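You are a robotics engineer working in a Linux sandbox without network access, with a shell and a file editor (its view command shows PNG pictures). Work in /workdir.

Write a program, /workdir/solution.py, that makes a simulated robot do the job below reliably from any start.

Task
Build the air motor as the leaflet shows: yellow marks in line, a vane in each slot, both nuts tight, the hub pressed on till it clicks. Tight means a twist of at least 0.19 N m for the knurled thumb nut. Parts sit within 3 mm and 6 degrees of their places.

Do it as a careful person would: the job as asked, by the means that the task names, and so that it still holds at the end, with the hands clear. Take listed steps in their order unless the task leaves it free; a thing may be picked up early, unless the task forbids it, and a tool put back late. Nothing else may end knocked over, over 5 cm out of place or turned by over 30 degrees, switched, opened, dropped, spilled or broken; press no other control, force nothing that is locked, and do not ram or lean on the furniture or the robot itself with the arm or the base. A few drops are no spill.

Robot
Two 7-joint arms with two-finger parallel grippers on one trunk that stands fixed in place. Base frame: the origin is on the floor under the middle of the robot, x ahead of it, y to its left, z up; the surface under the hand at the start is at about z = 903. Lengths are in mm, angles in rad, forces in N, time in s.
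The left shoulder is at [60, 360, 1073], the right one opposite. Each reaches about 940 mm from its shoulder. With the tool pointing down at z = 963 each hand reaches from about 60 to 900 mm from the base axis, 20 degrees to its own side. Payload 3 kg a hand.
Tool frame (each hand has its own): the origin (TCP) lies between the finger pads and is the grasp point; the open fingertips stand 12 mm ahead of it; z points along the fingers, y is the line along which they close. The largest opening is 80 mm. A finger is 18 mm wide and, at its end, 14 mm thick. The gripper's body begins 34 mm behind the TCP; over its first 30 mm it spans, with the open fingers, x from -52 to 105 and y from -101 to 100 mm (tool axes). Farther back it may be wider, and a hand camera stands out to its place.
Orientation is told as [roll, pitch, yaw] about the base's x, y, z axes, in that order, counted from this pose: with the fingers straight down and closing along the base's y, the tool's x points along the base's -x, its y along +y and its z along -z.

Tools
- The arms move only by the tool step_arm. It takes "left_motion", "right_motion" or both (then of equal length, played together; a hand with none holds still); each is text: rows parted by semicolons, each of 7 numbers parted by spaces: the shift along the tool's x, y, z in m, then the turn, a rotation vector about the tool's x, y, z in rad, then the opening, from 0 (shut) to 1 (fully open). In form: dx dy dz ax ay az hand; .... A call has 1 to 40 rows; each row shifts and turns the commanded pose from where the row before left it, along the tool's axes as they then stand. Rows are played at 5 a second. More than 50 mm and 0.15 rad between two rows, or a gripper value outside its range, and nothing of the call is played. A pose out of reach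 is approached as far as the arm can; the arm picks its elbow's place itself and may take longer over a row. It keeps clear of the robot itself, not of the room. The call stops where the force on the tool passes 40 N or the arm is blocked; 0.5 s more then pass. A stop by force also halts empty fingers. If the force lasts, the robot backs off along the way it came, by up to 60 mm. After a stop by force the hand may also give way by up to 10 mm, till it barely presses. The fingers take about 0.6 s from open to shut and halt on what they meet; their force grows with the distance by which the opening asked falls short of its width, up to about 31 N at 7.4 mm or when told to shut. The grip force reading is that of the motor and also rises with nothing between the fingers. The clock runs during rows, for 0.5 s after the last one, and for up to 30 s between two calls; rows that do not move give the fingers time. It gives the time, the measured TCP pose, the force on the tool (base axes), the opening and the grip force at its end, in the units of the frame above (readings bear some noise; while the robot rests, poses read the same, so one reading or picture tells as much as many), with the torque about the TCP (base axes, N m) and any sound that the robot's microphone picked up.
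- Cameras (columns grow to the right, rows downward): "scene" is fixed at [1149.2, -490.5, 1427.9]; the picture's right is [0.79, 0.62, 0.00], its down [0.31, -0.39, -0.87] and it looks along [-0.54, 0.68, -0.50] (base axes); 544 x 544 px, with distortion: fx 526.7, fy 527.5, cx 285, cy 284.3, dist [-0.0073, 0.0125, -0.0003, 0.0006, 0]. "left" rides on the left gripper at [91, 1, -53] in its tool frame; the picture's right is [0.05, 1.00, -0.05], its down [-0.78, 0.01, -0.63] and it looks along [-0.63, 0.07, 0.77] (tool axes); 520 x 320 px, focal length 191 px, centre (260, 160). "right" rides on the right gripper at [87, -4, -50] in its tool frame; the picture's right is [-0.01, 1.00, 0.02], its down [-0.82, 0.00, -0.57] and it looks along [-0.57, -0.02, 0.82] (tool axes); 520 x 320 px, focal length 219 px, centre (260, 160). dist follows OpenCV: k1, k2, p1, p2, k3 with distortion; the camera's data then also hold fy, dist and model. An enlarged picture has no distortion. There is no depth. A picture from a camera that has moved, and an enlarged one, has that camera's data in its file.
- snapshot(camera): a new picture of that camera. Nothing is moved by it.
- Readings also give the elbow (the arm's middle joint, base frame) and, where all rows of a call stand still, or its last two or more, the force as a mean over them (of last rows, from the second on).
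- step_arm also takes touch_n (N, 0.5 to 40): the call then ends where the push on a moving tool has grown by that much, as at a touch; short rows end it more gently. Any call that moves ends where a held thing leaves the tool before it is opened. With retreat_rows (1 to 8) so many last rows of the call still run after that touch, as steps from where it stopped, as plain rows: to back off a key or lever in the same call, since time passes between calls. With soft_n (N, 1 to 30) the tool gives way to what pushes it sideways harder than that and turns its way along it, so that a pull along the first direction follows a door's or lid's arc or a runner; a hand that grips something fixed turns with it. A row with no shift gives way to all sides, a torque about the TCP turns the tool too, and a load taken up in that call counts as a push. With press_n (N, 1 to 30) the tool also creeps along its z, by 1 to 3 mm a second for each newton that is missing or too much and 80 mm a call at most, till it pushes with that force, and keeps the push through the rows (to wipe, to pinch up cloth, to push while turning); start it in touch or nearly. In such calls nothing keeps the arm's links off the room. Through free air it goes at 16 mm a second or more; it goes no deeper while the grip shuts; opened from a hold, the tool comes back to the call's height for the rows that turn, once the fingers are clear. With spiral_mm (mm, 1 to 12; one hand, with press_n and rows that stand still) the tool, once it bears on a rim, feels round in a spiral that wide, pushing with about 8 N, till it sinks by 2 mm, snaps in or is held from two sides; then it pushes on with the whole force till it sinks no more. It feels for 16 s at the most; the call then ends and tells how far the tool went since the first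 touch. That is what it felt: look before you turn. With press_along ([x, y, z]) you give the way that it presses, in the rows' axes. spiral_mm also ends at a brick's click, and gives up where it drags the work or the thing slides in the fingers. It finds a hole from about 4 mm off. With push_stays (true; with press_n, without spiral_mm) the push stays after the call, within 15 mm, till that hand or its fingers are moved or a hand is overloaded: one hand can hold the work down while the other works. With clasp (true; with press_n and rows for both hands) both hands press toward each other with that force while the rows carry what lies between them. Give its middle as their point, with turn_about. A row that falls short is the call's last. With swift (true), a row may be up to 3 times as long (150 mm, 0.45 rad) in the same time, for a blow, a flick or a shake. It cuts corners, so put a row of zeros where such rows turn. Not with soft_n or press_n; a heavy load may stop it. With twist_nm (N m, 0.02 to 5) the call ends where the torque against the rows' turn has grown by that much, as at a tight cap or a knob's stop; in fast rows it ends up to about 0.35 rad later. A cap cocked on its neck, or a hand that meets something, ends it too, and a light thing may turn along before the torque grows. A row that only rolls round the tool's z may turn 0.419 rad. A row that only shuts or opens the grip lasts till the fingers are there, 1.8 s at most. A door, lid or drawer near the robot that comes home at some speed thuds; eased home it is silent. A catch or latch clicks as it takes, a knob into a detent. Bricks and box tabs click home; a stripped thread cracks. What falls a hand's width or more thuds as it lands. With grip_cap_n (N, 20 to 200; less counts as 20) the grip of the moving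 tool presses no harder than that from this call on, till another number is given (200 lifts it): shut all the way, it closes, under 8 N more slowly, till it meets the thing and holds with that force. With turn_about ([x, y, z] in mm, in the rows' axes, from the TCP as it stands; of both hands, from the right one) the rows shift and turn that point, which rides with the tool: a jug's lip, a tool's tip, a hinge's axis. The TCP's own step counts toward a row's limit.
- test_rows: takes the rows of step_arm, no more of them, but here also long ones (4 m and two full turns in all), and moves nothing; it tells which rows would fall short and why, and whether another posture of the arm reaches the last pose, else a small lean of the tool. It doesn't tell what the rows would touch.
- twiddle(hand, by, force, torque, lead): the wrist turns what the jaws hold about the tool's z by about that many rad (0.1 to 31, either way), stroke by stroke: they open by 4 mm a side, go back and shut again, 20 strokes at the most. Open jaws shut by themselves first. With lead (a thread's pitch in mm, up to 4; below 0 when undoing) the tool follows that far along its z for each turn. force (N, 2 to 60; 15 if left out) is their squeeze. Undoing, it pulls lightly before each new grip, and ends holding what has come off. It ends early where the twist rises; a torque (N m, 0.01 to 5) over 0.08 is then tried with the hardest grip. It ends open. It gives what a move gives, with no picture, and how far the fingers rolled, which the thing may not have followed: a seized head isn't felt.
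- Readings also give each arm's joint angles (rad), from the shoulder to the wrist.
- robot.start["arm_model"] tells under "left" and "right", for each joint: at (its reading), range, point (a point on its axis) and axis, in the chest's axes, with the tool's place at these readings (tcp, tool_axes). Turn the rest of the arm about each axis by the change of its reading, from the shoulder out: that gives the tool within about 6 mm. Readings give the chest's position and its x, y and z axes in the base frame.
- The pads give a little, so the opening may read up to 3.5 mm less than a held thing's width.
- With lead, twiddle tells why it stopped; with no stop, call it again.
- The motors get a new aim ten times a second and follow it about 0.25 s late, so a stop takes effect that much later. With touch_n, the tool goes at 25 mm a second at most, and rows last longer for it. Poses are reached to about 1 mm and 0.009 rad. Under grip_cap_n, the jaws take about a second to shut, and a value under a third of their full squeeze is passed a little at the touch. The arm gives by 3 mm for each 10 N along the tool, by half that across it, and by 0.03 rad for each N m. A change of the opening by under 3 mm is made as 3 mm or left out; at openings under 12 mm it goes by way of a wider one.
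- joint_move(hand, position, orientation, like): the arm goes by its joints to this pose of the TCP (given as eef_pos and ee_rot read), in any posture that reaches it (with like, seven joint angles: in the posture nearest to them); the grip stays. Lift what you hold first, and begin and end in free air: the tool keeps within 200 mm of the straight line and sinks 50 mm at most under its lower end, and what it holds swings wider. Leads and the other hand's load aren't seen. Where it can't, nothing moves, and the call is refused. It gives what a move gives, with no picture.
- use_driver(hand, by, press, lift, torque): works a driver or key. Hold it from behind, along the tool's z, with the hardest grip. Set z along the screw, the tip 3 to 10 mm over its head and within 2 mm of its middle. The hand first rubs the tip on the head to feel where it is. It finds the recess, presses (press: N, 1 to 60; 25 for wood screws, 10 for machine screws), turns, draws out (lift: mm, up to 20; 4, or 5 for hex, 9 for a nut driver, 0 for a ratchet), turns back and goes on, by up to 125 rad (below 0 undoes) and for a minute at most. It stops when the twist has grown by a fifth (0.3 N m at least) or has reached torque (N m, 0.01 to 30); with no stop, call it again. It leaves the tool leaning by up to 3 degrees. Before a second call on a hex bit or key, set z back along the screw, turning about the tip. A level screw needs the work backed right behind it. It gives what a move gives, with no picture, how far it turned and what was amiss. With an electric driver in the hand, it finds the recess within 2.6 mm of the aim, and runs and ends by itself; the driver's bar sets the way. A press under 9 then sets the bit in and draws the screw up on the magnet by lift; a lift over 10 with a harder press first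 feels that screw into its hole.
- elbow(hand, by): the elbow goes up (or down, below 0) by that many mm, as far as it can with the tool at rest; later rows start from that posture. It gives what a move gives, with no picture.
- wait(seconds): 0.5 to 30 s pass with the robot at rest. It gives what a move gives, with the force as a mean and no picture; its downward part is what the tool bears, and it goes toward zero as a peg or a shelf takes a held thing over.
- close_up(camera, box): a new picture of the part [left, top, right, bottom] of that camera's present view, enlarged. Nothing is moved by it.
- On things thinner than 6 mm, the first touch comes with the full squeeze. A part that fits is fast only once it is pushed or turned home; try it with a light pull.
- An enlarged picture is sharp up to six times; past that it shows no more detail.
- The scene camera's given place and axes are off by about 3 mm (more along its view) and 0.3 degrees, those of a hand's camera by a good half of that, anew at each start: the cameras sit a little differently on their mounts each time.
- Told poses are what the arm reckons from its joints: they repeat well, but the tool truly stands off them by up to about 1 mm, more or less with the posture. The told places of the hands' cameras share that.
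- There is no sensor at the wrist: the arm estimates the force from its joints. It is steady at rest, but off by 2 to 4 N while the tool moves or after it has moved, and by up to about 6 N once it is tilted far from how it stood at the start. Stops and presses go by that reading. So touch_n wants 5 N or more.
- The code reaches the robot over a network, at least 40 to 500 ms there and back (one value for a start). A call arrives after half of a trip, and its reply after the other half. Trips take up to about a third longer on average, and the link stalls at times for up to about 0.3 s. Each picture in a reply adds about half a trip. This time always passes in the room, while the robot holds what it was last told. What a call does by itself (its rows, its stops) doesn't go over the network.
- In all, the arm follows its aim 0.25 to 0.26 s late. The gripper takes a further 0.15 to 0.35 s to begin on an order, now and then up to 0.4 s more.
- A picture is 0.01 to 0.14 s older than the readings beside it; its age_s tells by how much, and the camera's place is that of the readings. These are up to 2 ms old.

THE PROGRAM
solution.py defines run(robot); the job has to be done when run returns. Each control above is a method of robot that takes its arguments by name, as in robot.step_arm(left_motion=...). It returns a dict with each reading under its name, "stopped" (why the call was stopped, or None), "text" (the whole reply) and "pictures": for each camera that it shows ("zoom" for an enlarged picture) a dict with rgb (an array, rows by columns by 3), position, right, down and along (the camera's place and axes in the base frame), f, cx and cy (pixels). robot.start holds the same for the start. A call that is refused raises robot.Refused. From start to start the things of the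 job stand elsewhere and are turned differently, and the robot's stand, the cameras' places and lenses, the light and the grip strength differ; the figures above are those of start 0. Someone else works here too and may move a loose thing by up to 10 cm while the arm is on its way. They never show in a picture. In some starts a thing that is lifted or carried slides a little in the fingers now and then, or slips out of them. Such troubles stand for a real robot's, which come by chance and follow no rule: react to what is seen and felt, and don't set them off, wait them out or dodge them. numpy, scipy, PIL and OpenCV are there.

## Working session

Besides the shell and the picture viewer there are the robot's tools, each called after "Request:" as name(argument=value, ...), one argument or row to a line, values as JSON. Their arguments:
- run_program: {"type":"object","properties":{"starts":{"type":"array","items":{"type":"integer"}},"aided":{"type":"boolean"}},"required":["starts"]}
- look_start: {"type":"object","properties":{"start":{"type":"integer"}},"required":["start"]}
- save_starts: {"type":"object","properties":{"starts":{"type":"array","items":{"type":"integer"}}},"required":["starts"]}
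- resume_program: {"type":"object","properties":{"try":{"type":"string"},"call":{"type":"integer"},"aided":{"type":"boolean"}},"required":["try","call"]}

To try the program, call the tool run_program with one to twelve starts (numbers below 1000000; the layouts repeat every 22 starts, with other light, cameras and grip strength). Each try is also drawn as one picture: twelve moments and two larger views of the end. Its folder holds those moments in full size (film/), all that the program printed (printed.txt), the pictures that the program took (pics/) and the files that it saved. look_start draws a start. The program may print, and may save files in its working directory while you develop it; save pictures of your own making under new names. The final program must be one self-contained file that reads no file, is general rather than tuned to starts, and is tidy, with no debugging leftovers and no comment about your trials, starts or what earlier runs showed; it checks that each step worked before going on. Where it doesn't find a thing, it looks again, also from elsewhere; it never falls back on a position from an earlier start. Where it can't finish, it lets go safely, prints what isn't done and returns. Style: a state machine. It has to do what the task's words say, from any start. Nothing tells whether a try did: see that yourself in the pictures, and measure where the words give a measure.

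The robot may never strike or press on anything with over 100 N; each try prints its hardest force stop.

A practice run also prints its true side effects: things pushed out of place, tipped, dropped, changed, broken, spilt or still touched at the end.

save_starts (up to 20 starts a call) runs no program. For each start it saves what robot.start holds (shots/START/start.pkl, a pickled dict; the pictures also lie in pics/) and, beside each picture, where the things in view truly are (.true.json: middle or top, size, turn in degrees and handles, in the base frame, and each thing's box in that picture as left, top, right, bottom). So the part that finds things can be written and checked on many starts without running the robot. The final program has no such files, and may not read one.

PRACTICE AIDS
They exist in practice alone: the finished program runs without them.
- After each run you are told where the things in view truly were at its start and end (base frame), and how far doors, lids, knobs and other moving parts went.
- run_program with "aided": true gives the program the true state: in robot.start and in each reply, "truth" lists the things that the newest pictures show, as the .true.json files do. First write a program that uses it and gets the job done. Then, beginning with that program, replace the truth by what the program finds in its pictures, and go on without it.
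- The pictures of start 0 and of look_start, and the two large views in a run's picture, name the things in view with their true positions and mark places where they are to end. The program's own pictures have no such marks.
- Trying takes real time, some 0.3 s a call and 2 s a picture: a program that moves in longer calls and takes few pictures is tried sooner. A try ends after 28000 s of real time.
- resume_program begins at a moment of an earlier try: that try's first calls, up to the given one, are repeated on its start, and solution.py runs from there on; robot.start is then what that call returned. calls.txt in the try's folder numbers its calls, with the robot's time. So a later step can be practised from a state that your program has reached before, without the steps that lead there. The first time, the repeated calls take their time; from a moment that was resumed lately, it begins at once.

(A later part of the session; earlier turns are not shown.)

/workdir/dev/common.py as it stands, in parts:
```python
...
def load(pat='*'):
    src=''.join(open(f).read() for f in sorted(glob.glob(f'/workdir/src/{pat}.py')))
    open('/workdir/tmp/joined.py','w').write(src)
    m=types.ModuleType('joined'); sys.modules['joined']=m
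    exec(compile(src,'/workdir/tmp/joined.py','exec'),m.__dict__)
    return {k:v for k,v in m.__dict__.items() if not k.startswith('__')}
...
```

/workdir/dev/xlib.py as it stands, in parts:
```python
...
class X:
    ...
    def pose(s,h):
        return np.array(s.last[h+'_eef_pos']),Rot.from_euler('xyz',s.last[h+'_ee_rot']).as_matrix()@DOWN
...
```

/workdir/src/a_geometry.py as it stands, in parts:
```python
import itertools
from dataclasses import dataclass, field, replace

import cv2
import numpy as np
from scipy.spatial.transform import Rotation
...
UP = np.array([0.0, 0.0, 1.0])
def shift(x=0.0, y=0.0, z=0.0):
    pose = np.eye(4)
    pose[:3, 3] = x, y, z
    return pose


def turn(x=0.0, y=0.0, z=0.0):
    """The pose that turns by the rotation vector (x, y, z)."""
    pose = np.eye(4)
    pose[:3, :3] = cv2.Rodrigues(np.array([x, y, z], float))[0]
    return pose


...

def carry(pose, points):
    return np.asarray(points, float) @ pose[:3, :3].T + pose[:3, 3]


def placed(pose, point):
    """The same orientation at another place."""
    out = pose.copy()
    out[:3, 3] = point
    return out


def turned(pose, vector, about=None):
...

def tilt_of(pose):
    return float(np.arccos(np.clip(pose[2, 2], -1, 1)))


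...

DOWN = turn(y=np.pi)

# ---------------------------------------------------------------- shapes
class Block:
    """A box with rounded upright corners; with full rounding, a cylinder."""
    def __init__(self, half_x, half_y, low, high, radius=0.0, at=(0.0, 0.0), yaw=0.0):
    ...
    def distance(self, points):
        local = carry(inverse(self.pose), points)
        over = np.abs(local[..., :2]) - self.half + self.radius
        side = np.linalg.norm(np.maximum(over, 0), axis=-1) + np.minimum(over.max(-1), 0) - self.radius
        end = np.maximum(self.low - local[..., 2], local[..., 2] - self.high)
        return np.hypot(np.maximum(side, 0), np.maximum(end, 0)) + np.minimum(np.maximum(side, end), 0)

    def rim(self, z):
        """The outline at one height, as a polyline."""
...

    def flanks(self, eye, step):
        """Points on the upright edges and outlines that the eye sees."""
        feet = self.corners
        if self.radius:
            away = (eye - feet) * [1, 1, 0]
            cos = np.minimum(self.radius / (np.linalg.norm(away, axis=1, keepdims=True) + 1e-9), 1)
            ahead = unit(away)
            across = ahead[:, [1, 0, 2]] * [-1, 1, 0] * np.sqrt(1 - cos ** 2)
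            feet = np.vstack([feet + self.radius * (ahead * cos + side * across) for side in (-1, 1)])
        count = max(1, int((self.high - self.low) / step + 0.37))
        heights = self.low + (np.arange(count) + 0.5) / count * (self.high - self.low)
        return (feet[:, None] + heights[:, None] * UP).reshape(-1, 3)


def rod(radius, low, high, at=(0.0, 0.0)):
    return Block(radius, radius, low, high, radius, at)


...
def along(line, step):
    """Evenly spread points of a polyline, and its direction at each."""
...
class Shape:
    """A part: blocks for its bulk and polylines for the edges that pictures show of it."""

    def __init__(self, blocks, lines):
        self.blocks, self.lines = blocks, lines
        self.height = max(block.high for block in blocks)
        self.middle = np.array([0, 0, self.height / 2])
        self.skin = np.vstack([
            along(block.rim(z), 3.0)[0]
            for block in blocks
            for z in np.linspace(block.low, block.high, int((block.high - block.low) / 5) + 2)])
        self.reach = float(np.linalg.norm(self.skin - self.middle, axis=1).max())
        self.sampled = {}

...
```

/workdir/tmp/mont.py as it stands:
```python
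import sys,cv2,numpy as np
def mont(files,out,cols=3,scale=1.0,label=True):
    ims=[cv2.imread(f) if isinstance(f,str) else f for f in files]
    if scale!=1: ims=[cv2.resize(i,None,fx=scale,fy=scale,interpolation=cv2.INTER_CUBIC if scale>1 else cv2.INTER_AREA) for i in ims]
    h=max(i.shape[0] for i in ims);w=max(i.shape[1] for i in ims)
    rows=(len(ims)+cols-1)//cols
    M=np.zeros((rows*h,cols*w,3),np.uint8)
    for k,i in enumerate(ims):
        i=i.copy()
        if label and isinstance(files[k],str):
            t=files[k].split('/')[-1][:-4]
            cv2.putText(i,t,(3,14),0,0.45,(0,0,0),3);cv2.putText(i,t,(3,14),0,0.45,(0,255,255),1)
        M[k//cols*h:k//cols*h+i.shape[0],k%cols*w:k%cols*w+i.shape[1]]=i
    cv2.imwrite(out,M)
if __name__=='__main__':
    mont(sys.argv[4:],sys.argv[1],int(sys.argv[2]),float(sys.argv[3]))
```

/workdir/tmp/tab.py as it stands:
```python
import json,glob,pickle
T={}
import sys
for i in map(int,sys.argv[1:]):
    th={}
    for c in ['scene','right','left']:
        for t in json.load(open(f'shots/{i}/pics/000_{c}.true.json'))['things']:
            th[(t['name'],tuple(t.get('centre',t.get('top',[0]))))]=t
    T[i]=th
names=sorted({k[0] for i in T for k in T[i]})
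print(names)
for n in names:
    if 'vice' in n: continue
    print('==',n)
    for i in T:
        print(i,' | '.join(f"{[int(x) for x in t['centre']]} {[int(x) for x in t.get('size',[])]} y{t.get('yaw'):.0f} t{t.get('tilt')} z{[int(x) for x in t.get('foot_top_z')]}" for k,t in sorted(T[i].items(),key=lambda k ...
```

```bash
cd /workdir && cat src/b_parts.py src/c_vision.py src/e_arm.py
```

```text
# ---------------------------------------------------------------- the gripper

FINGERTIP = 12.0
HAND_BODY = [
    Block(20, 96, -42, -34, 8),
    Block(24, 102, -62, -39, 8),
    Block(30, 104, -106, -58, 10),
    Block(13, 19, -80, -42, at=(-40, 0)),
    Block(11, 14, -90, -50, at=(95, 0)),
    Block(48, 14, -104, -64, at=(70, 0)),
    rod(62, -250, -106),
    rod(92, -150, -110),
]


def finger_blocks(opening):
    sections = [(8.8, 0, 14.4, -5.5, 9.5), (6.8, 0, 14.4, 9.5, FINGERTIP), (9.3, 8.3, 19.0, -11, -5.5),
                (9.8, 11, 22.5, -17, -11), (10.6, 11, 26.4, -34, -17)]
    return [Block(half, (outer - inner) / 2, low, high, at=(0, side * (opening + inner + outer) / 2))
            for side in (-1, 1) for half, inner, outer, low, high in sections]


def fingertip_edges(opening):
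    """The edges of the fingertips as the hand's own camera sees them."""
    edges = [[(8.66, 9.43, -4.5), (8.66, 9.43, 7)], [(8.66, 14.35, -4.5), (8.66, 14.35, 7)],
             [(8.66, 2, -5.52), (8.66, 14, -5.52)], [(-8.66, 1.5, -5.52), (-8.66, 7.7, -5.52)],
             [(-8, 8.29, -5.52), (8, 8.29, -5.52)], [(6.7, 1.5, 11.32), (6.7, 13.5, 11.32)]]
    cores = [Block(1, 1, -1, 0, at=(0, side * (opening / 2 + 5))) for side in (-1, 1)]
    return Shape(cores, [(np.array(edge) + [0, opening / 2, 0]) * [1, side, 1] for edge in edges for side in (-1, 1)])


# ---------------------------------------------------------------- the kit, at its nominal size

BOARD_CENTRE, BOARD_HALF, BOARD_THICKNESS = np.array([0.0, -30.0]), np.array([280.0, 120.0]), 12.0
STUD_X, STUD_TOP = 40.0, 99.0
DECK, CYLINDER_TOP, PLATE_TOP, POCKET_DEPTH = 32.0, 71.7, 84.7, 8.0
ROTOR_FOOT, ROTOR_FACE, ROTOR_LENGTH = 24.2, 46.8, 79.0
VANE_RADIUS = 13.4


def kit_shapes(size):
    """Every shape stands on its own z = 0; the yellow marks face its -y."""
    studs = [(side * STUD_X, 0) for side in (-1, 1)]
    quarters = np.arange(4) * np.pi / 2

    def slab(low, high):
        return Block(52, 28, low, high, 7.4)

    foot, deck = Block(84.4, 51.4, 0, 16), slab(16, DECK)
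    stripe = [[(x, -28, DECK), (x, -28, 16), (x, -48, 16)] for x in (-4.1, 4.1)]
    base = ([foot, deck, *(rod(3, DECK, STUD_TOP, at) for at in studs)],
            [foot.rim(0), foot.rim(16), deck.rim(16), deck.rim(DECK), ring(15.3, DECK), *stripe])

    bearing = [rod(13.9, 0, 7.9)], [ring(13.8, 0), *(ring(r, 7.9) for r in (13.8, 11.74, 8.03, 6.85))]

    slots = [line for side in (-1, 1) for line in (
        [(8, side * 3.05, ROTOR_FACE), (19.5, side * 3.05, ROTOR_FACE)],
        [(8, side * 2.25, 7.8), (19.5, side * 2.25, 7.8)],
        [(19.9, side * 2.25, 7.8), (19.9, side * 2.25, ROTOR_FACE - 1)])]
    rotor = ([rod(19.96, 7.8, ROTOR_FACE), rod(6, 0, ROTOR_LENGTH)],
             [ring(4.8, 0), ring(6, 1.2), ring(4.8, ROTOR_LENGTH), ring(6, ROTOR_LENGTH - 1.2),
              *(ring(19.96, z, start=a + 0.17, end=a + 1.4) for a in quarters for z in (7.8, ROTOR_FACE)),
              *(carry(turn(z=a), line) for a in quarters for line in slots)])

    body = slab(0, 39.7)
    cylinder = [body], [body.rim(0), body.rim(39.7), ring(22.5, 39.7, (0, 2.3)), *(ring(4.47, 39.7, at) for at in studs),
                        *([(x, -28, 0), (x, -28, 39.7), (x, -23.5, 39.7)] for x in (-4.1, 4.1))]

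    blade = Block(6.1, 1.92, 0, 38.6)
    vane = [blade], [blade.rim(0), blade.rim(38.6)]

    lid = slab(0, 13)
    plate = [lid], [lid.rim(0), lid.rim(13), ring(15.3, 13), ring(7, 0), *(ring(3.3, z, at) for at in studs for z in (0, 13))]

    nut = ([rod(11.6, 5.2, 15.7), rod(6.9, 0, 5.2)],
           [ring(11.6, 15.7), ring(11.6, 5.2), ring(6.9, 0), ring(3.3, 0), ring(3.3, 15.7)])

    dogs = [Block(2.66, 3, 23.55, 29.75, at=(7.32, 0), yaw=k * 2 * np.pi / 3) for k in range(3)]
    hub = ([rod(10.95, 0, 23.55), *dogs],
           [ring(10.95, 0), ring(10.95, 23.55), ring(7.3, 0), *(dog.rim(29.75) for dog in dogs)])

    drawn = dict(base=base, bearing=bearing, rotor=rotor, cylinder=cylinder, vane=vane, plate=plate, nut=nut, hub=hub)
    return {name: Shape([block.scaled(size) for block in blocks], [np.array(line) * size for line in lines])
            for name, (blocks, lines) in drawn.items()}


# ---------------------------------------------------------------- pictures


def camera_pose(picture):
    pose = shift(*picture["position"])
    left, _, right = np.linalg.svd(np.column_stack([picture[k] for k in ("right", "down", "along")]))
    pose[:3, :3] = left @ right
    return pose


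def sample(image, pixels):
    """The image's values at an array of pixels (rows by columns by 2)."""
    pixels = pixels.astype(np.float32)
    return cv2.remap(image, pixels[..., 0], pixels[..., 1], cv2.INTER_LINEAR, borderMode=cv2.BORDER_REPLICATE)


class View:
    """A picture, the place of its camera, and the things known to stand in its way."""

    DIRECTIONS = 12

    def __init__(self, picture, pose, screens=()):
        self.pose, self.eye, self.screens = pose, pose[:3, 3], list(screens)
        self.focal = picture["f"]
        self.centre = np.array([picture["cx"], picture["cy"]]) - 0.5
        self.rgb = cv2.GaussianBlur(picture["rgb"].astype(np.float32), (0, 0), 0.8)
        self.size = np.array(self.rgb.shape[1::-1])
        gx, gy = (cv2.Scharr(self.rgb, -1, *order, scale=1 / 32) for order in ((1, 0), (0, 1)))
        tensor = np.dstack([(gx * gx).sum(2), (gx * gy).sum(2), (gy * gy).sum(2)])
        grain = float(np.percentile(tensor[..., 0] + tensor[..., 2], 35))
        self.tensor = tensor / (6 * grain + 2.0)
        self.maps = {}

    def project(self, points):
        local = (points - self.eye) @ self.pose[:3, :3]
        return local[..., :2] / np.maximum(local[..., 2:], 1.0) * self.focal + self.centre

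    def inside(self, pixels, border=3):
        return ((pixels > border) & (pixels < self.size - 1 - border)).all(-1)

    def pixels_per_mm(self, point):
        return self.focal / max((point - self.eye) @ self.pose[:3, 2], 1.0)

    def unscreened(self, points, others=()):
        clear = np.ones(len(points), bool)
        for shape, pose in [*self.screens, *others]:
            back = inverse(pose)
            local, eye = carry(back, points), carry(back, self.eye)
            rays = unit(local - eye)
            near = np.linalg.norm(np.cross(rays, shape.middle - eye), axis=1) < shape.reach + 1
            if near.any():
                clear[near] &= ~shape.hides(local[near], eye, 0.4)
        return clear

    def outline(self, shape, pose, step, others=(), size=1.0):
        """A shape's edge points in sight, and the direction across each edge in the picture."""
        points, ways = shape.edges(carry(inverse(pose), self.eye) / size, step)
        points, ways = carry(pose, points * size), ways @ pose[:3, :3].T
        run = self.project(points + 0.1 * ways) - self.project(points)
        keep = self.unscreened(points, others)
        keep &= np.linalg.norm(run, axis=1) > 0.025 * self.pixels_per_mm(pose[:3, 3])
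        return points[keep], unit(run[keep])[:, ::-1] * [1, -1]

    @staticmethod
    def edge_strength(tensor, nx, ny):
        """The slope across a direction, and from 0 to 1 how clearly an edge runs along it."""
        total = tensor[..., 0] + tensor[..., 2]
        across = np.maximum(tensor[..., 0] * nx * nx + 2 * tensor[..., 1] * nx * ny + tensor[..., 2] * ny * ny, 0)
        return np.sqrt(across), np.clip((5 * across - 4 * total - 0.4) / (total + 1), 0, 1)

    def edges_near(self, pixels, normals, reach):
        """Offsets and strengths of the picture's edges along each normal."""
        steps = np.arange(-reach - 1, reach + 2)
        lines = pixels[:, None] + normals[:, None] * steps[:, None]
        beside = normals[:, None, ::-1] * [1, -1]
        tensor = sum(sample(self.tensor, lines + k * beside) for k in (-1.5, 0, 1.5)) / 3
        slope, strength = self.edge_strength(tensor, normals[:, :1], normals[:, 1:])
        before, here, after = slope[:, :-2], slope[:, 1:-1], slope[:, 2:]
        peak = (here > before) & (here >= after)
        offsets = steps[1:-1] + peak * 0.5 * (before - after) / np.minimum(before - 2 * here + after, -1e-6)
        return offsets, peak * strength[:, 1:-1]

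    def edge_maps(self, slack):
        """For each direction, how much nearer than by chance an edge is to each pixel."""
        if slack not in self.maps:
            grid = np.dstack(np.meshgrid(*map(np.arange, self.size))).astype(np.float32)
            disc = cv2.getStructuringElement(cv2.MORPH_ELLIPSE, (2 * slack + 1,) * 2)
            maps = []
            for angle in np.arange(self.DIRECTIONS) * np.pi / self.DIRECTIONS:
                normal = np.array([np.cos(angle), np.sin(angle)], np.float32)
                slope, strength = self.edge_strength(self.tensor, *normal)
                crest = (slope >= sample(slope, grid + normal)) & (slope >= sample(slope, grid - normal))
                hit = cv2.GaussianBlur(cv2.dilate(strength * crest, disc), (0, 0), 0.6 * slack)
                maps.append(100 * (hit - 0.6 * cv2.blur(hit, (8 * slack + 9,) * 2)))
            self.maps[slack] = np.pad(np.array(maps, np.int8)[:, 1:-1, 1:-1], ((0, 0), (1, 1), (1, 1)))
        return self.maps[slack]


def scan(shape, pose, moves, views, slack, others=(), step=2.0):
    """How well the shape's edges meet the pictures' edges, within slack mm, for each shift of the pose."""
    total, count = np.zeros(len(moves)), np.zeros(len(moves))
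    middle = carry(pose, shape.middle)
    for view in views:
        share = view.inside(view.project(middle + moves), 0)
        if not share.any():
            continue
        points, normals = view.outline(shape, pose, step, others)
        maps = view.edge_maps(int(np.clip(round(slack * view.pixels_per_mm(middle)), 1, 12)))
        bins = np.rint(np.arctan2(normals[:, 1], normals[:, 0]) / np.pi * view.DIRECTIONS).astype(int) % view.DIRECTIONS
        local = ((points - view.eye) @ view.pose[:3, :3]).astype(np.float32).T
        moved = (moves[share] @ view.pose[:3, :3]).astype(np.float32).T[..., None]
        gain = np.float32(view.focal) / (local[2] + moved[2])
        column, row = (np.clip(((local[k] + moved[k]) * gain + np.float32(view.centre[k] + 0.5)).astype(np.int32),
                               0, view.size[k] - 1) for k in (0, 1))
        total[share] += maps[bins, row, column].sum(1) / 100
        count[share] += len(points)
    return total / (count + 8)


@dataclass
class Fit:
    pose: np.ndarray
    support: float
    size: float = 1.0


def fit(shape, pose, views, spread, others=(), widths=(1.2, 0.6, 0.3, 0.15), axes=np.eye(4), size_spread=1e-6):
    """Pull the shape's edges onto the pictures' edges.

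    spread: how far the pose may be off along and about the given axes (mm and rad).
    The support is the share of the edges in sight that the pictures bear out.
    """
    axes, size, support = axes[:3, :3], 1.0, 0.0
    stiffness = np.maximum([*spread, size_spread], 1e-6) ** -2.0
    moved = np.zeros(7)
    step = 1.0 if shape.reach < 45 else 2.0
    for width in widths:
        middle = carry(pose, shape.middle * size)
        measured = []
        for view in views:
            points, normals = view.outline(shape, pose, step, others, size)
            keep = view.inside(view.project(points))
            if keep.sum() < 5:
                continue
            points, normals = points[keep], normals[keep]
            pixels = view.project(points)
            pull = np.column_stack([((view.project(points + 0.01 * a) - pixels) * normals).sum(1) for a in axes.T]) * 100
            lever = (points - middle) @ axes
            slope = np.c_[pull, np.cross(lever, pull), (lever * pull).sum(1)]
            blur = max(width * view.pixels_per_mm(middle), 0.6)
            measured.append((slope, blur, *view.edges_near(pixels, normals, int(3 * blur) + 2)))
        if not measured:
            return Fit(pose, 0.0, size)
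        change = np.zeros(7)
        for _ in range(8):
            matrix, vector, borne = np.diag(stiffness), -stiffness * moved, []
            for slope, blur, offsets, strengths in measured:
                miss = (offsets - (slope @ change)[:, None]) / blur
                belief = strengths * np.exp(-0.5 * miss ** 2)
                belief /= (belief.sum(1, keepdims=True) + 0.15) * 6 * blur ** 2
                matrix += slope.T @ (slope * belief.sum(1, keepdims=True))
                vector += slope.T @ (belief * offsets).sum(1)
                borne.append((np.minimum(2 * strengths, 1) * (np.abs(miss) < 2)).max(1))
            change = np.linalg.solve(matrix, vector)
        support = float(np.concatenate(borne).mean())
        moved += change
        size *= 1 + change[6]
        pose = turned(pose, axes @ change[3:6])
        pose = placed(pose, middle + axes @ change[:3] - pose[:3, :3] @ shape.middle * size)
    return Fit(pose, support, size)


# ---------------------------------------------------------------- arms


class Chain:
    """Forward and inverse kinematics of one arm, for many postures at once."""

    STRETCHED = 0.62

    def __init__(self, model, chest):
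        self.rest = np.array(model["at"])
        self.low, self.high = np.array(model["range"]).T + [[0.12], [-0.12]]
        self.low[3] = self.STRETCHED
        self.points = carry(chest, model["point"])
        self.axes = unit(np.array(model["axis"]) @ chest[:3, :3].T)
        self.tool = shift(*model["tcp"])
        self.tool[:3, :3] = np.array(model["tool_axes"]).T
        self.tool = chest @ self.tool
        self.shoulder = self.points[0]
        self.crosses = [np.cross(np.eye(3), axis) for axis in self.axes]

    def forward(self, joints):
        """Tool poses, and a point and the axis of each joint, for rows of joint angles."""
        poses = np.tile(np.eye(4), (len(joints), 1, 1))
        points, axes = [], []
        for angle, point, axis, cross in zip((joints - self.rest).T, self.points, self.axes, self.crosses):
            points.append(poses[:, :3, :3] @ point + poses[:, :3, 3])
            axes.append(poses[:, :3, :3] @ axis)
            step = np.tile(np.eye(4), (len(joints), 1, 1))
            angle = angle[:, None, None]
            step[:, :3, :3] += np.sin(angle) * cross + (1 - np.cos(angle)) * (cross @ cross)
            step[:, :3, 3] = point - step[:, :3, :3] @ point
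            poses = poses @ step
        return poses @ self.tool, np.stack(points, 1), np.stack(axes, 1)

    def solve(self, goals, seeds, rounds=25):
        """Joint angles with the elbow up, and whether each goal is reached."""
        goals = np.asarray(goals)
        joints = np.array(np.broadcast_to(seeds, (len(goals), 7)))
        for _ in range(rounds):
            poses, points, axes = self.forward(joints)
            twist = Rotation.from_matrix(goals[:, :3, :3] @ poses[:, :3, :3].transpose(0, 2, 1)).as_rotvec()
            error = np.c_[(goals - poses)[:, :3, 3] / 300, twist, -0.03 * joints[:, 2]]
            slope = np.zeros((len(goals), 7, 7))
            slope[..., :3] = np.cross(axes, poses[:, None, :3, 3] - points) / 300
            slope[..., 3:6] = axes
            slope[:, 2, 6] = 0.03
            step = np.linalg.solve(slope @ slope.transpose(0, 2, 1) + 1e-3 * np.eye(7), slope @ error[..., None])[..., 0]
            step /= np.maximum(1, np.abs(step).max(1, keepdims=True) / 0.35)
            joints = np.clip(joints + step, self.low, self.high)
        return joints, np.abs(error[:, :6]).max(1) < 0.003

    def postures(self, goals):
        """As solve, beginning from a plain posture that faces each goal."""
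        goals = np.asarray(goals)
        out = goals[:, :3, 3] - self.shoulder
        bearing = np.arctan2(out[:, 1], out[:, 0])
        heading = np.arctan2(-goals[:, 0, 1] - goals[:, 1, 0], goals[:, 1, 1] - goals[:, 0, 0])
        sense = np.sign(self.axes[0, 2])
        seeds = np.tile([0.0, 0.3, 0.0, 1.7, 0.0, 1.1, 0.0], (len(goals), 1))
        seeds[:, 0] = sense * bearing
        middle = (self.low[6] + self.high[6]) / 2
        seeds[:, 6] = middle + wrapped(sense * (bearing - heading) - middle)
        return self.solve(goals, seeds)
```

```bash
cd /workdir && cat dev/xlib.py dev/common.py dev/survey_collect.py dev/fing.py; cat solution.py
```

```text
import numpy as np, pickle, os, time
from scipy.spatial.transform import Rotation as Rot
np.set_printoptions(precision=2,suppress=True,linewidth=200)
DOWN=np.diag([-1.,1,-1])
def Rz(a): return Rot.from_rotvec([0,0,a]).as_matrix()
def Ry(a): return Rot.from_rotvec([0,a,0]).as_matrix()
def Rx(a): return Rot.from_rotvec([a,0,0]).as_matrix()
class X:
    def __init__(s,robot):
        s.r=robot; s.last=robot.start; s.open={'left':1.,'right':1.}; s.cam={}; s.log=[]
        for h in ('left','right'):
            p,M=s.pose(h); c=robot.start['pictures'].get(h) or robot.snapshot(camera=h)['pictures'][h]
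            s.cam[h]=dict(p=M.T@(c['position']-p),R=M.T@np.array([c['right'],c['down'],c['along']]).T,f=c['f'])
    def pose(s,h):
        return np.array(s.last[h+'_eef_pos']),Rot.from_euler('xyz',s.last[h+'_ee_rot']).as_matrix()@DOWN
    def rows(s,h,way,step=40,turn=.14):
        p,M=s.pose(h); rows=[]
        for q,N in way:
            rv=Rot.from_matrix(M.T@N).as_rotvec(); d=np.array(q)-p
            n=max(1,int(np.ceil(max(np.linalg.norm(d)/step,np.linalg.norm(rv)/turn))))
            for i in range(n):
                rows.append([*(M.T@d/n/1000),*(rv/n),s.open[h]]); M=M@Rot.from_rotvec(rv/n).as_matrix()
            p=np.array(q,float)
        return rows
    def play(s,h,rows,**k):
        for i in range(0,len(rows),40):
            s.last=s.r.step_arm(**{h+'_motion':';'.join(' '.join(f'{v:.6f}' for v in r) for r in rows[i:i+40])},**k)
            if s.last['stopped']: print('STOP',s.last['stopped']); break
        return s.last
    def go(s,h,q,N,step=40,**k):
        s.play(h,s.rows(h,[(q,N)],step),**k)
        p,M=s.pose(h); print('go',h,np.array(q),'err',p-q,Rot.from_matrix(N.T@M).as_rotvec()*1000,'F',s.last[h+'_contact_force'],'q',s.last[h+'_joint angles'],'t',s.last['time_s'])
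    def grip(s,h,w,**k):
        s.open[h]=w/80; s.play(h,[[0]*6+[w/80]],**k); print('grip',h,w,s.last[h+'_gripper_width'],s.last[h+'_grip_force'],s.last[h+'_contact_force'])
    def campose(s,h):
        p,M=s.pose(h); return p+M@s.cam[h]['p'],M@s.cam[h]['R']
    def zoom(s,h,pt,size,tag=''):
        c,R=s.campose(h); v=R.T@(np.array(pt)-c); f=s.cam[h]['f']
        u=np.array([260+f*v[0]/v[2],160+f*v[1]/v[2]]); hh=np.clip(f*size/v[2]/2,160/6,160); half=np.array([hh*520/320,hh])
        u=np.clip(u,half,np.array([520,320])-half)
        r=s.r.close_up(camera=h,box=[float(x) for x in (*(u-half),*(u+half))])
        s.log.append(dict(tag=tag,hand=h,pic=r['pictures']['zoom'],pose=s.pose(h),truth=r.get('truth')))
        return r['pictures']['zoom']
    def snap(s,h,tag=''):
        r=s.r.snapshot(camera=h)
        s.log.append(dict(tag=tag,hand=h,pic=r['pictures'][h],pose=s.pose(h) if h!='scene' else None,truth=r.get('truth')))
        return r
    def view(s,h,pt,dist,yaw=0,lean=0,pitch=0):
        N=Rz(yaw)@Ry(pitch)@DOWN
        c=np.array(pt)+dist*(Rz(yaw)@np.array([-np.sin(lean),0,np.cos(lean)]))
        s.go(h,c-N@s.cam[h]['p'],N)
    def save(s): pickle.dump(s.log,open('log.pkl','wb'))
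import os,sys,pickle,glob,json,re,time
os.environ['OPENBLAS_NUM_THREADS']='1'
sys.path.insert(0,'/workdir/tmp')
from mont import mont
import types
def load(pat='*'):
    src=''.join(open(f).read() for f in sorted(glob.glob(f'/workdir/src/{pat}.py')))
    open('/workdir/tmp/joined.py','w').write(src)
    m=types.ModuleType('joined'); sys.modules['joined']=m
    exec(compile(src,'/workdir/tmp/joined.py','exec'),m.__dict__)
    return {k:v for k,v in m.__dict__.items() if not k.startswith('__')}
import numpy as np,cv2
np.set_printoptions(precision=2,suppress=True,linewidth=200)
def draw(view,items,im=None,others=(),step=1.0,size=1.0):
    im=np.ascontiguousarray(view.rgb[...,::-1].clip(0,255).astype('u1')) if im is None else im
    for k,(shape,pose) in enumerate(items):
        for q in view.project(view.outline(shape,pose,step,others,size)[0]):
            if np.abs(q).max()<2000: cv2.circle(im,tuple(int(x) for x in np.round(q*16)),9,(0,255,0),-1,cv2.LINE_AA,4)
    return im
NAMES={'ball bearing':'bearing','slotted rotor':'rotor','red motor cylinder':'cylinder','rotor vane':'vane','motor end plate':'plate','knurled thumb nut':'nut','orange drive hub':'hub','air motor base':'base'}
def truth_of(n):
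    n%=22
    th={(t['name'],tuple(t['centre'])):t for c in ['scene','right','left'] for t in json.load(open(f'/workdir/shots/{n}/pics/000_{c}.true.json'))['things']}
    b=sorted([np.array(k[1]) for k in th if 'bearing' in k[0]],key=lambda p:p[1])
    cy=[t for t in th.values() if 'cylinder' in t['name']][0]
    u=(b[1]-b[0])/np.linalg.norm(b[1]-b[0]); s=cy['size'][0]/104; v=np.array([u[1],-u[0],0])
    base=b[0]+s*(-129.5*u+110*v-np.array([0,0,11]))
    return dict(base=base,yaw=np.arctan2(-u[1],-u[0]),s=s,things=[dict(t,kind=NAMES[t['name']]) for t in th.values() if t['name'] in NAMES and t['name']!='air motor base'])
import sys,os
sys.path.insert(0,'/workdir/dev')
os.environ['OPENBLAS_NUM_THREADS']='1'
import xlib
exec(open('/workdir/src/a_geometry.py').read()+open('/workdir/src/c_arm.py').read().split('class Arm')[0])
def run(robot):
    sys.stdout=open('log.txt','w',buffering=1)
    x=xlib.X(robot)
    import json,re
    n=int(re.search(r'start(\d+)',os.getcwd()).group(1))%22
    th={(t['name'],tuple(t['centre'])):t for c in ['scene','right','left'] for t in json.load(open(f'/workdir/shots/{n}/pics/000_{c}.true.json'))['things']}
    b=sorted([np.array(k[1]) for k in th if 'bearing' in k[0]],key=lambda p:p[1])
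    u=unit(b[1]-b[0]); s=length(b[1]-b[0])/70; v=np.array([u[1],-u[0],0])
    base=b[0]+s*(-129.5*u+110*v-11*UP); yaw=yaw_of(v)
    chest=shift(*robot.start['chest position'])
    ch={h:Chain(robot.start['arm_model'][h],chest) for h in('left','right')}
    for h,y in(('left',190),('right',-190)):
        p,M=x.pose(h)
        x.play(h,x.rows(h,[([p[0],p[1],1290],M),([520,y,1290],xlib.DOWN)]))
    for h in('left','right'):
        x.zoom(h,x.pose(h)[0]-[5,0,0],66,'fingers')
        x.log[-1]['w']=x.last[h+'_gripper_width']
        x.snap(h,'home')
    x.go('right',[400,-450,1290],xlib.DOWN)
    prev='left'
    for a in (280,140,0,-140,-280):
        c=base+a*u-160*v+375*UP
        h='left' if c[1]>0 else 'right'
        if h!=prev: x.go('left',[400,450,1290],xlib.DOWN); prev=h
        N=turn(z=yaw)@DOWN
        G=[placed(N,c-k*20*v-N[:3,:3]@x.cam[h]['p']) for k in range(12)]
        q,ok=ch[h].postures(G); k=np.argmax(ok); print(k,q[k])
        x.go(h,G[k][:3,3],N[:3,:3])
        x.snap(h,'wide')
        x.zoom(h,base+a*u-75*v,260,'tile')
        x.zoom(h,base+a*u+70*v,220,'tile')
    x.save()
from common import *
globals().update(load('[ab]_*'))
D=dict(hx=8.5,pad=9.5,top=-6.5,st=8.2,tx=6.7,tz=10.5,out=14.5)
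def fingers(w,d):
    g=type('g',(),d); L=[];B=[]
    for s in(-1,1):
        y=lambda v:s*(w/2+v)
        B.append(Block(1,1,0,.1,at=(0,y(5))))
        L+=[[[g.hx,y(g.pad),g.top+1],[g.hx,y(g.pad),7]],[[g.hx,y(2),g.top],[g.hx,y(14.5),g.top]],[[-g.hx,y(1.5),g.top],[-g.hx,y(7.7),g.top]],[[-8,y(g.st),g.top],[8,y(g.st),g.top]],[[g.tx,y(1.5),g.tz],[g.tx,y(13.5),g.tz]],[[g.hx,y(g.out),g.top+1],[g.hx,y(g.out),7]]]
    S=Shape(B,L); S.blocks=[Block(1,1,100,100.1,at=(900,0))]; S.middle=np.zeros(3); S.reach=40; return S

def mkv(e):
    T=shift(*e['pose'][0]);T[:3,:3]=e['pose'][1]; return View(e['pic'],inverse(T)@camera_pose(e['pic']))
own=[(mkv(e),{'own30':29.4,'own0':0,'own80':79.7}[e['tag']]) for e in pickle.load(open('/workdir/runs/006_start0/log.pkl','rb')) if e['tag'][:3]=='own']
groups=[own]
cal=pickle.load(open('/workdir/runs/009_start11/log.pkl','rb')); print([e['w'] for e in cal])
groups+=[[(mkv(e),e['w']) for e in cal if e['hand']==h] for h in('left','right')]
groups+=[[(mkv(cal[i]),80)] for i in (0,4)]
for f in sorted(glob.glob('/workdir/runs/*/log.pkl')):
    for e in pickle.load(open(f,'rb')):
        if e['tag']=='fingers' and 'w' in e: groups.append([(mkv(e),80.)])
groups=[[(v,w) for v,w in G if w>1] for G in groups]
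g=np.arange(-4,4.1,.8); moves=np.array(list(itertools.product(g,g,g)))
poses=[shift(*moves[sum(scan(fingers(w,D),np.eye(4),moves,[v],.6,step=1.) for v,w in G).argmax()]) for G in groups]
keys=['hx','pad','top','st','out','tz']
for it,L in enumerate([1.5,1.2,1,.8,.6,.5,.4,.3,.3,.3]):
    rows=[];ims=[]; N=6*len(groups)+len(keys)
    for gi,G in enumerate(groups):
        T=poses[gi]
        for v,w in G:
            S=fingers(w,D); ims.append(draw(v,[(S,T)])); R=max(2,int(L*v.pixels_per_mm(np.zeros(3))))
            P,n=v.outline(S,T,1.); u=v.project(P); o,s=v.edges_near(u,n,R); j=(s*np.exp(-2*o*o/R**2)).argmax(1); i=np.arange(len(j))
            J=np.zeros((len(P),N+1))
            J[:,-1-len(keys):-1]=np.column_stack([((v.project(v.outline(fingers(w,{**D,k:D[k]+1e-3}),T,1.)[0])-u)*n).sum(1)*1e3 for k in keys])
            for k in range(6):
                d=np.zeros(6);d[k]=1e-4; J[:,6*gi+k]=((v.project(carry(shift(*d[:3])@turn(*d[3:]),P))-u)*n).sum(1)*1e4
            J[:,-1]=o[i,j]; rows.append(J*(np.sqrt(s[i,j]/(1+(2*o[i,j]/R)**2))*v.inside(u))[:,None])
    A=np.vstack(rows); sig=np.array([2,2,2,.003,.003,.003]*len(groups)+[.5]*len(keys))
    cur=np.r_[np.concatenate([np.r_[T[:3,3],turn_between(np.eye(4),T)] for T in poses]),np.zeros(len(keys))]
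    x=np.linalg.solve(A[:,:-1].T@A[:,:-1]+np.diag(sig**-2.),A[:,:-1].T@A[:,-1]-cur/sig**2)
    for k,d in zip(keys,x[-len(keys):]): D[k]=float(D[k]+d)
    poses=[shift(*x[6*i:6*i+3])@turn(*x[6*i+3:6*i+6])@T for i,T in enumerate(poses)]
out=np.array([np.r_[T[:3,3],turn_between(np.eye(4),T)*1000] for T in poses])
print(D); print(out); print(np.mean(out,0),np.std(out,0)); mont(ims[:6],'/workdir/tmp/a.png',3,1.)

for gi in (1,2,3,4):
    C=groups[gi][0][0].pose; F=inverse(C)@inverse(poses[gi])@C; print('fix',F[:3,3],turn_between(np.eye(4),F)*1000)
for gi,f in ((1,[-1.75,.37,.35,-.26e-3,-.29e-3,.15e-3]),(2,[.42,-1.53,-.96,-1.16e-3,.12e-3,-1.28e-3])):
    C=groups[gi][0][0].pose; print('expected',inverse(C@shift(*f[:3])@turn(*f[3:])@inverse(C))[:3,3],poses[gi][:3,3])
import sys,os
sys.path.insert(0,'/workdir/dev')
from xlib import *
def run(robot):
    sys.stdout=open('log.txt','w',buffering=1)
    x=X(robot)
    for h in ('left','right'):
        for w in (80,40,0,80):
            x.grip(h,w); x.play(h,[[0]*6+[w/80]]*3)
            x.zoom(h,x.pose(h)[0]-[5,0,0],{80:74,40:50,0:34}[w],'cal'); x.log[-1]['w']=x.last[h+'_gripper_width']
    x.save()
```

View /workdir/start0/pics/000_scene.png

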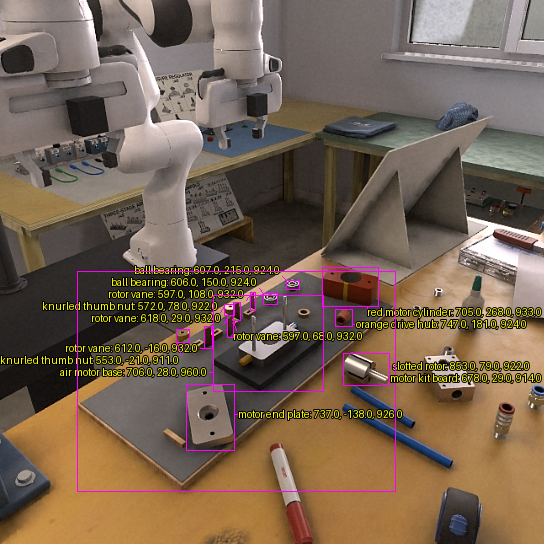

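```bash
cd /workdir && cat > tmp/v1.py <<'E'
import sys; sys.path.insert(0,'/workdir/dev')
from common import *
L=pickle.load(open('/workdir/runs/008_start14/log.pkl','rb'))
print([(e['tag'],e['hand']) for e in L])
ims=[e['pic']['rgb'][...,::-1] for e in L if e['tag'] in('home','wide')]
ims+= [e['pic']['rgb'][...,::-1] for e in L if e['tag'] in('tile',)][2:7]
mont(ims,'/workdir/tmp/a.png',3,1.)
E
python3 tmp/v1.py; python3 tmp/tab.py 0 14
```

```text
[('fingers', 'left'), ('home', 'left'), ('fingers', 'right'), ('home', 'right'), ('wide', 'left'), ('tile', 'left'), ('tile', 'left'), ('wide', 'left'), ('tile', 'left'), ('tile', 'left'), ('wide', 'left'), ('tile', 'left'), ('tile', 'left'), ('wide', 'right'), ('tile', 'right'), ('tile', 'right'), ('wide', 'right'), ('tile', 'right'), ('tile', 'right')]
['air motor base', 'ball bearing', 'knurled thumb nut', 'motor end plate', 'motor kit board', 'motor leaflet', 'orange drive hub', 'pipe plug', 'red motor cylinder', 'rotor vane', 'slotted rotor', 'vice jaw', 'vice screw bar']
== air motor base
0 [706, 28, 960] [158, 97, 92] y-91 t0 z[914, 1006]
14 
== ball bearing
0 [606, 150, 924] [26, 26, 7] y-91 t0 z[921, 928] | [607, 215, 924] [26, 26, 7] y-91 t0 z[921, 928]
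14 [560, 206, 926] [27, 27, 8] y-81 t0 z[923, 930] | [549, 272, 926] [27, 27, 8] y-81 t0 z[923, 930]
== knurled thumb nut
0 [553, -21, 911] [22, 22, 15] y-24 t0 z[903, 918] | [572, 78, 922] [22, 22, 15] y76 t0 z[914, 929]
14 [541, -52, 915] [22, 22, 15] y-78 t90 z[900, 931] | [522, 137, 914] [22, 22, 15] y173 t50 z[900, 929]
== motor end plate
0 [737, -138, 926] [97, 52, 12] y-37 t7 z[914, 937]
14 [746, -66, 930] [99, 53, 12] y85 t0 z[924, 936]
== motor kit board
0 [678, 29, 914] [520, 223, 21] y-91 t0 z[903, 924]
14 
== motor leaflet
0 
14 [545, 621, 1037] [420, 193, 265] y-84 t0 z[904, 1170]
== orange drive hub
0 [747, 181, 924] [20, 20, 28] y39 t90 z[914, 935]
14 [613, -134, 926] [21, 21, 29] y38 t90 z[916, 937]
== pipe plug
0 
14 [766, 359, 910] [16, 16, 11] y-67 t0 z[904, 915] | [776, 403, 910] [16, 16, 11] y-83 t0 z[904, 915]
== red motor cylinder
0 [705, 268, 933] [97, 52, 37] y13 t0 z[914, 951]
14 [678, 352, 935] [99, 53, 38] y-122 t0 z[916, 954]
== rotor vane
0 [612, -16, 932] [12, 4, 36] y84 t0 z[914, 950] | [618, 29, 932] [12, 4, 36] y104 t0 z[914, 950] | [597, 68, 932] [12, 4, 36] y82 t0 z[914, 950] | [597, 108, 932] [12, 4, 36] y106 t0 z[914, 950]
14 [572, 16, 935] [12, 4, 37] y108 t0 z[916, 953] | [556, 61, 935] [12, 4, 37] y90 t0 z[916, 953] | [585, 121, 935] [12, 4, 37] y109 t0 z[916, 953] | [560, 143, 935] [12, 4, 37] y95 t0 z[916, 953]
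== slotted rotor
0 [853, 79, 922] [37, 37, 73] y138 t90 z[903, 940]
14 [512, 319, 954] [38, 38, 75] y-19 t0 z[916, 991]
```

View /workdir/tmp/a.png

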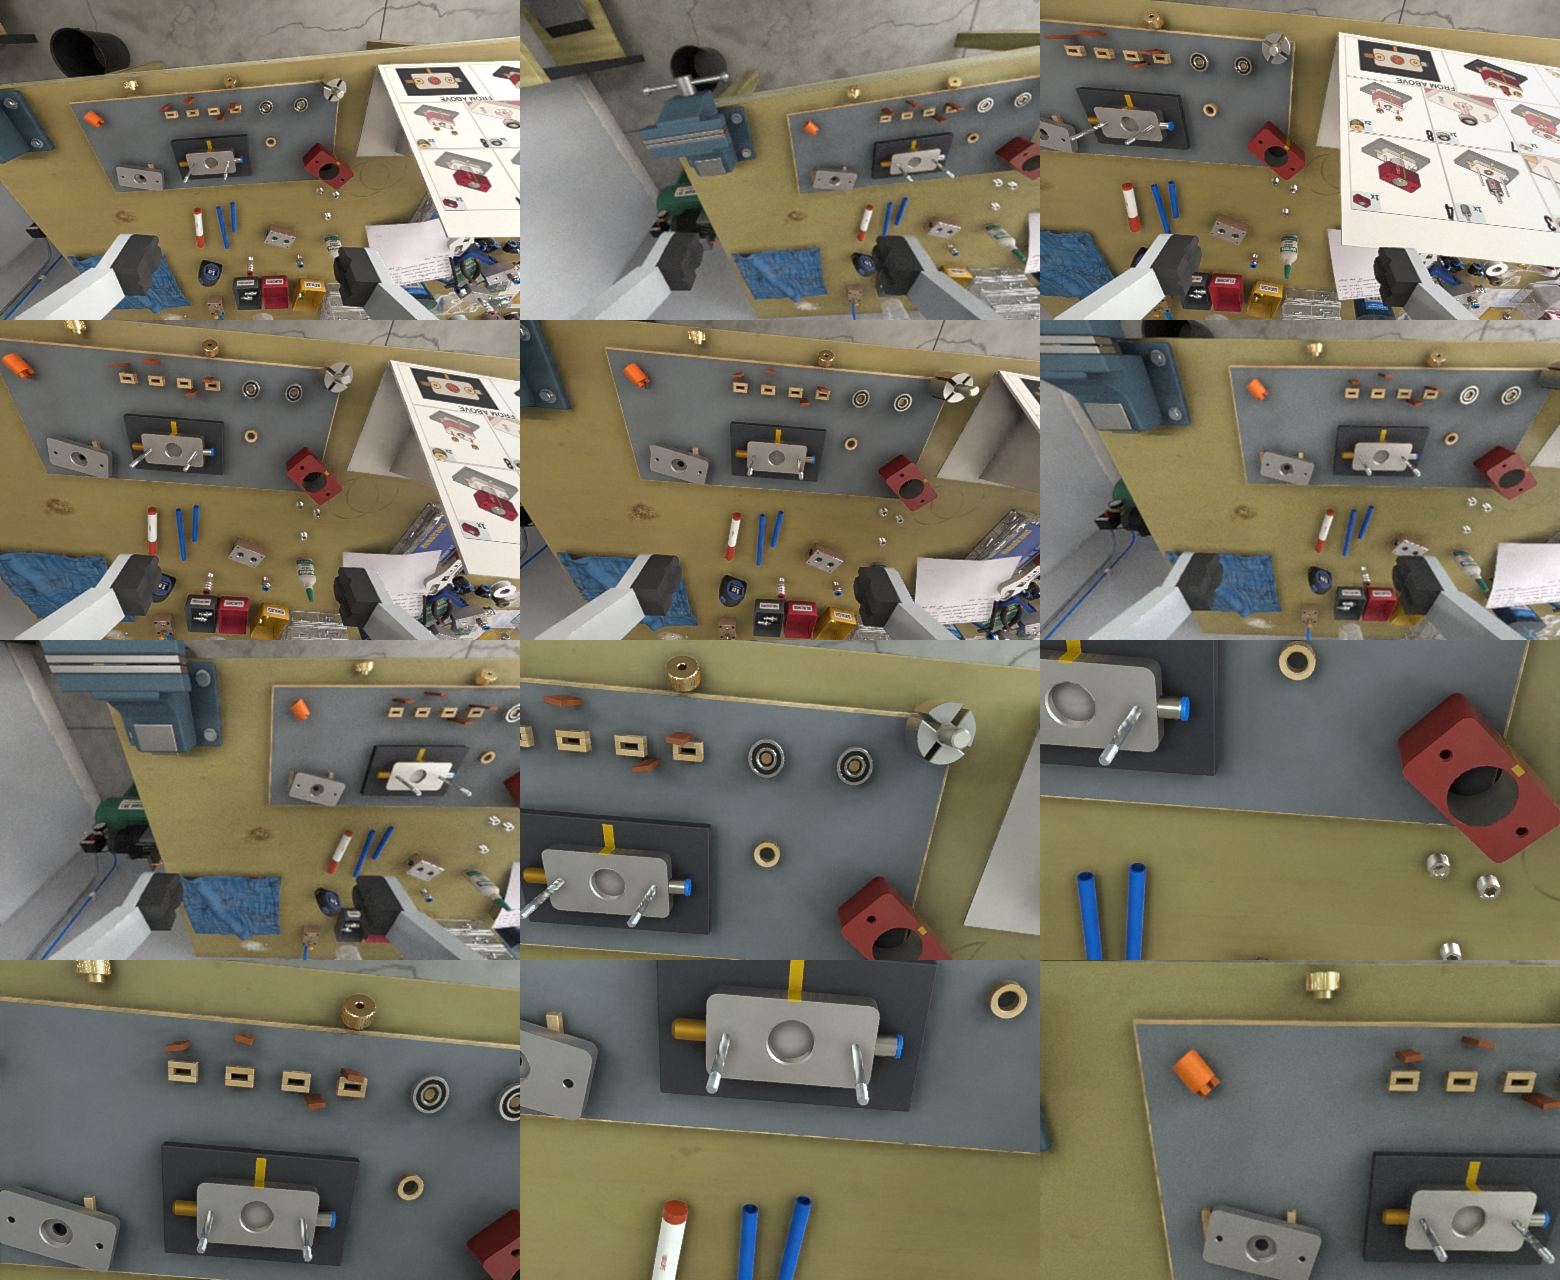

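```bash
cd /workdir && python3 - <<'E'
import re
p='src/a_geometry.py'; s=open(p).read()
s=s.replace('''import itertools
from dataclasses import dataclass, field, replace
''','''import itertools
from dataclasses import dataclass
from enum import Enum, auto
from functools import lru_cache
''')
s=s.replace('''def carry(pose, points):
    return np.asarray(points, float) @ pose[:3, :3].T + pose[:3, 3]
''','''def carry(pose, points):
    return np.asarray(points, float) @ pose[:3, :3].T + pose[:3, 3]


def carry_each(poses, points):
    return points @ poses[:, :3, :3].transpose(0, 2, 1) + poses[:, None, :3, 3]


def raised(pose, height):
    return shift(z=height) @ pose
''')
s=s.replace('''def tilt_of(pose):
    return float(np.arccos(np.clip(pose[2, 2], -1, 1)))
''','''def tilt_of(pose):
    return np.arccos(np.clip(pose[..., 2, 2], -1, 1))
''')
s=s.replace('''DOWN = turn(y=np.pi)
''','''def spread_over(low, high, step):
    return np.linspace(low, high, int(np.ceil((high - low) / step)) + 1)


def lattice(half_sizes, step):
    """The points of a grid round the origin."""
    lines = [np.arange(-int(half / step), int(half / step) + 1) * float(step) for half in half_sizes]
    return np.stack(np.meshgrid(*lines, indexing="ij"), -1).reshape(-1, len(lines))


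def spins(count):
    return np.array([turn(z=2 * np.pi * k / count) for k in range(count)])


DOWN = turn(y=np.pi)
''')
s=s.replace('''    def flanks(self, eye, step):''','''    def skin(self, step):
        """Points spread over the block's surface."""
        face = np.array(list(itertools.product(*(spread_over(-half, half, step) for half in self.half), [self.low])))
        face = carry(self.pose, face)
        face = face[self.distance(face) < 1e-6]
        wall = along(self.rim(0), step)[0]
        return np.vstack([face, face + (self.high - self.low) * UP,
                          *(wall + z * UP for z in spread_over(self.low, self.high, step))])

    def flanks(self, eye, step):''')
s=s.replace('''    def __init__(self, blocks, lines):
        self.blocks, self.lines = blocks, lines''','''    def __init__(self, blocks, lines=(), step=3.0):
        self.blocks, self.lines = blocks, lines''')
s=s.replace('''        self.skin = np.vstack([
            along(block.rim(z), 3.0)[0]
            for block in blocks
            for z in np.linspace(block.low, block.high, int((block.high - block.low) / 5) + 2)])
''','''        self.skin = np.vstack([block.skin(step) for block in blocks])
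''')
open(p,'w').write(s)
p='src/b_parts.py'; s=open(p).read()
s=s.replace('''HAND_BODY = [
    Block(20, 96, -42, -34, 8),
    Block(24, 102, -62, -39, 8),
    Block(30, 104, -106, -58, 10),
    Block(13, 19, -80, -42, at=(-40, 0)),
    Block(11, 14, -90, -50, at=(95, 0)),
    Block(48, 14, -104, -64, at=(70, 0)),
    rod(62, -250, -106),
    rod(92, -150, -110),
]


def finger_blocks(opening):''','''WIDEST = 80.0
PALM = Shape([Block(20, 96, -42, -34, 8), Block(24, 102, -62, -39, 8), Block(30, 104, -106, -58, 10),
              Block(13, 19, -80, -42, at=(-40, 0)), Block(11, 14, -90, -50, at=(95, 0)),
              Block(48, 14, -104, -64, at=(70, 0))], step=8.0)
WRIST = Shape([rod(62, -250, -106), rod(92, -150, -110)], step=20.0)


@lru_cache(maxsize=None)
def fingers(opening):''')
s=s.replace('''    return [Block(half, (outer - inner) / 2, low, high, at=(0, side * (opening + inner + outer) / 2))
            for side in (-1, 1) for half, inner, outer, low, high in sections]''','''    return Shape([Block(half, (outer - inner) / 2, low, high, at=(0, side * (opening + inner + outer) / 2))
                  for side in (-1, 1) for half, inner, outer, low, high in sections], step=3.5)''')
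open(p,'w').write(s)
E
cat runs/009_start11/calls.txt | head -8; cat runs/009_start11/printed.txt; python3 - <<'E'
import pickle
d=pickle.load(open('/workdir/shots/0/start.pkl','rb'))
print(d.keys()); print(d['left_ee_rot'],d['left_eef_pos']); print({k:v for k,v in d['pictures']['left'].items() if k!='rgb'}); print(d['arm_model']['left']['range'])
E
python3 tmp/tab.py 5 27 49 | grep -A3 "ball"
```

```text
1 0.8 s step_arm
2 2.1 s step_arm
3 2.4 s close_up
4 4.2 s step_arm
5 5.5 s step_arm
6 5.7 s close_up
7 7.1 s step_arm
8 8.4 s step_arm
dict_keys(['stopped', 'text', 'time_s', 'left_eef_pos', 'left_ee_rot', 'left_contact_force', 'left_ft_torque', 'left_gripper_width', 'left_grip_force', 'left_joint angles', 'left_elbow', 'right_eef_pos', 'right_ee_rot', 'right_contact_force', 'right_ft_torque', 'right_gripper_width', 'right_grip_force', 'right_joint angles', 'right_elbow', 'chest position', 'chest axes', 'pictures', 'arm_model'])
[0.003, -0.002, 0.0] [451.7, 254.3, 1178.0]
{'position': array([ 359.2,  256.5, 1230.5]), 'right': array([-0.0523,  0.9973,  0.0501]), 'down': array([0.7753, 0.0089, 0.6315]), 'along': array([ 0.6295,  0.072 , -0.7737]), 'f': 191.2, 'cx': 260.0, 'cy': 160.0, 'age_s': 0.031}
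[[-2.86234, 2.86234], [-1.72788, 1.72788], [-2.86234, 2.86234], [0.10472, 3.03687], [-2.86234, 2.86234], [-0.57596, 3.12414], [-3.64774, 2.07694]]
['air motor base', 'ball bearing', 'knurled thumb nut', 'motor end plate', 'motor kit board', 'motor leaflet', 'orange drive hub', 'red motor cylinder', 'rotor vane', 'slotted rotor', 'vice jaw', 'vice screw bar']
== air motor base
5 [754, -288, 957] [162, 99, 94] y-101 t0 z[910, 1004]
27 
--
== ball bearing
5 [675, -146, 920] [27, 27, 8] y-101 t0 z[916, 924] | [688, -80, 920] [27, 27, 8] y-101 t0 z[916, 924]
27 [675, -146, 920] [27, 27, 8] y-101 t0 z[916, 924] | [688, -80, 920] [27, 27, 8] y-101 t0 z[916, 924]
49 [675, -146, 920] [27, 27, 8] y-101 t0 z[916, 924] | [688, -80, 920] [27, 27, 8] y-101 t0 z[916, 924]
```

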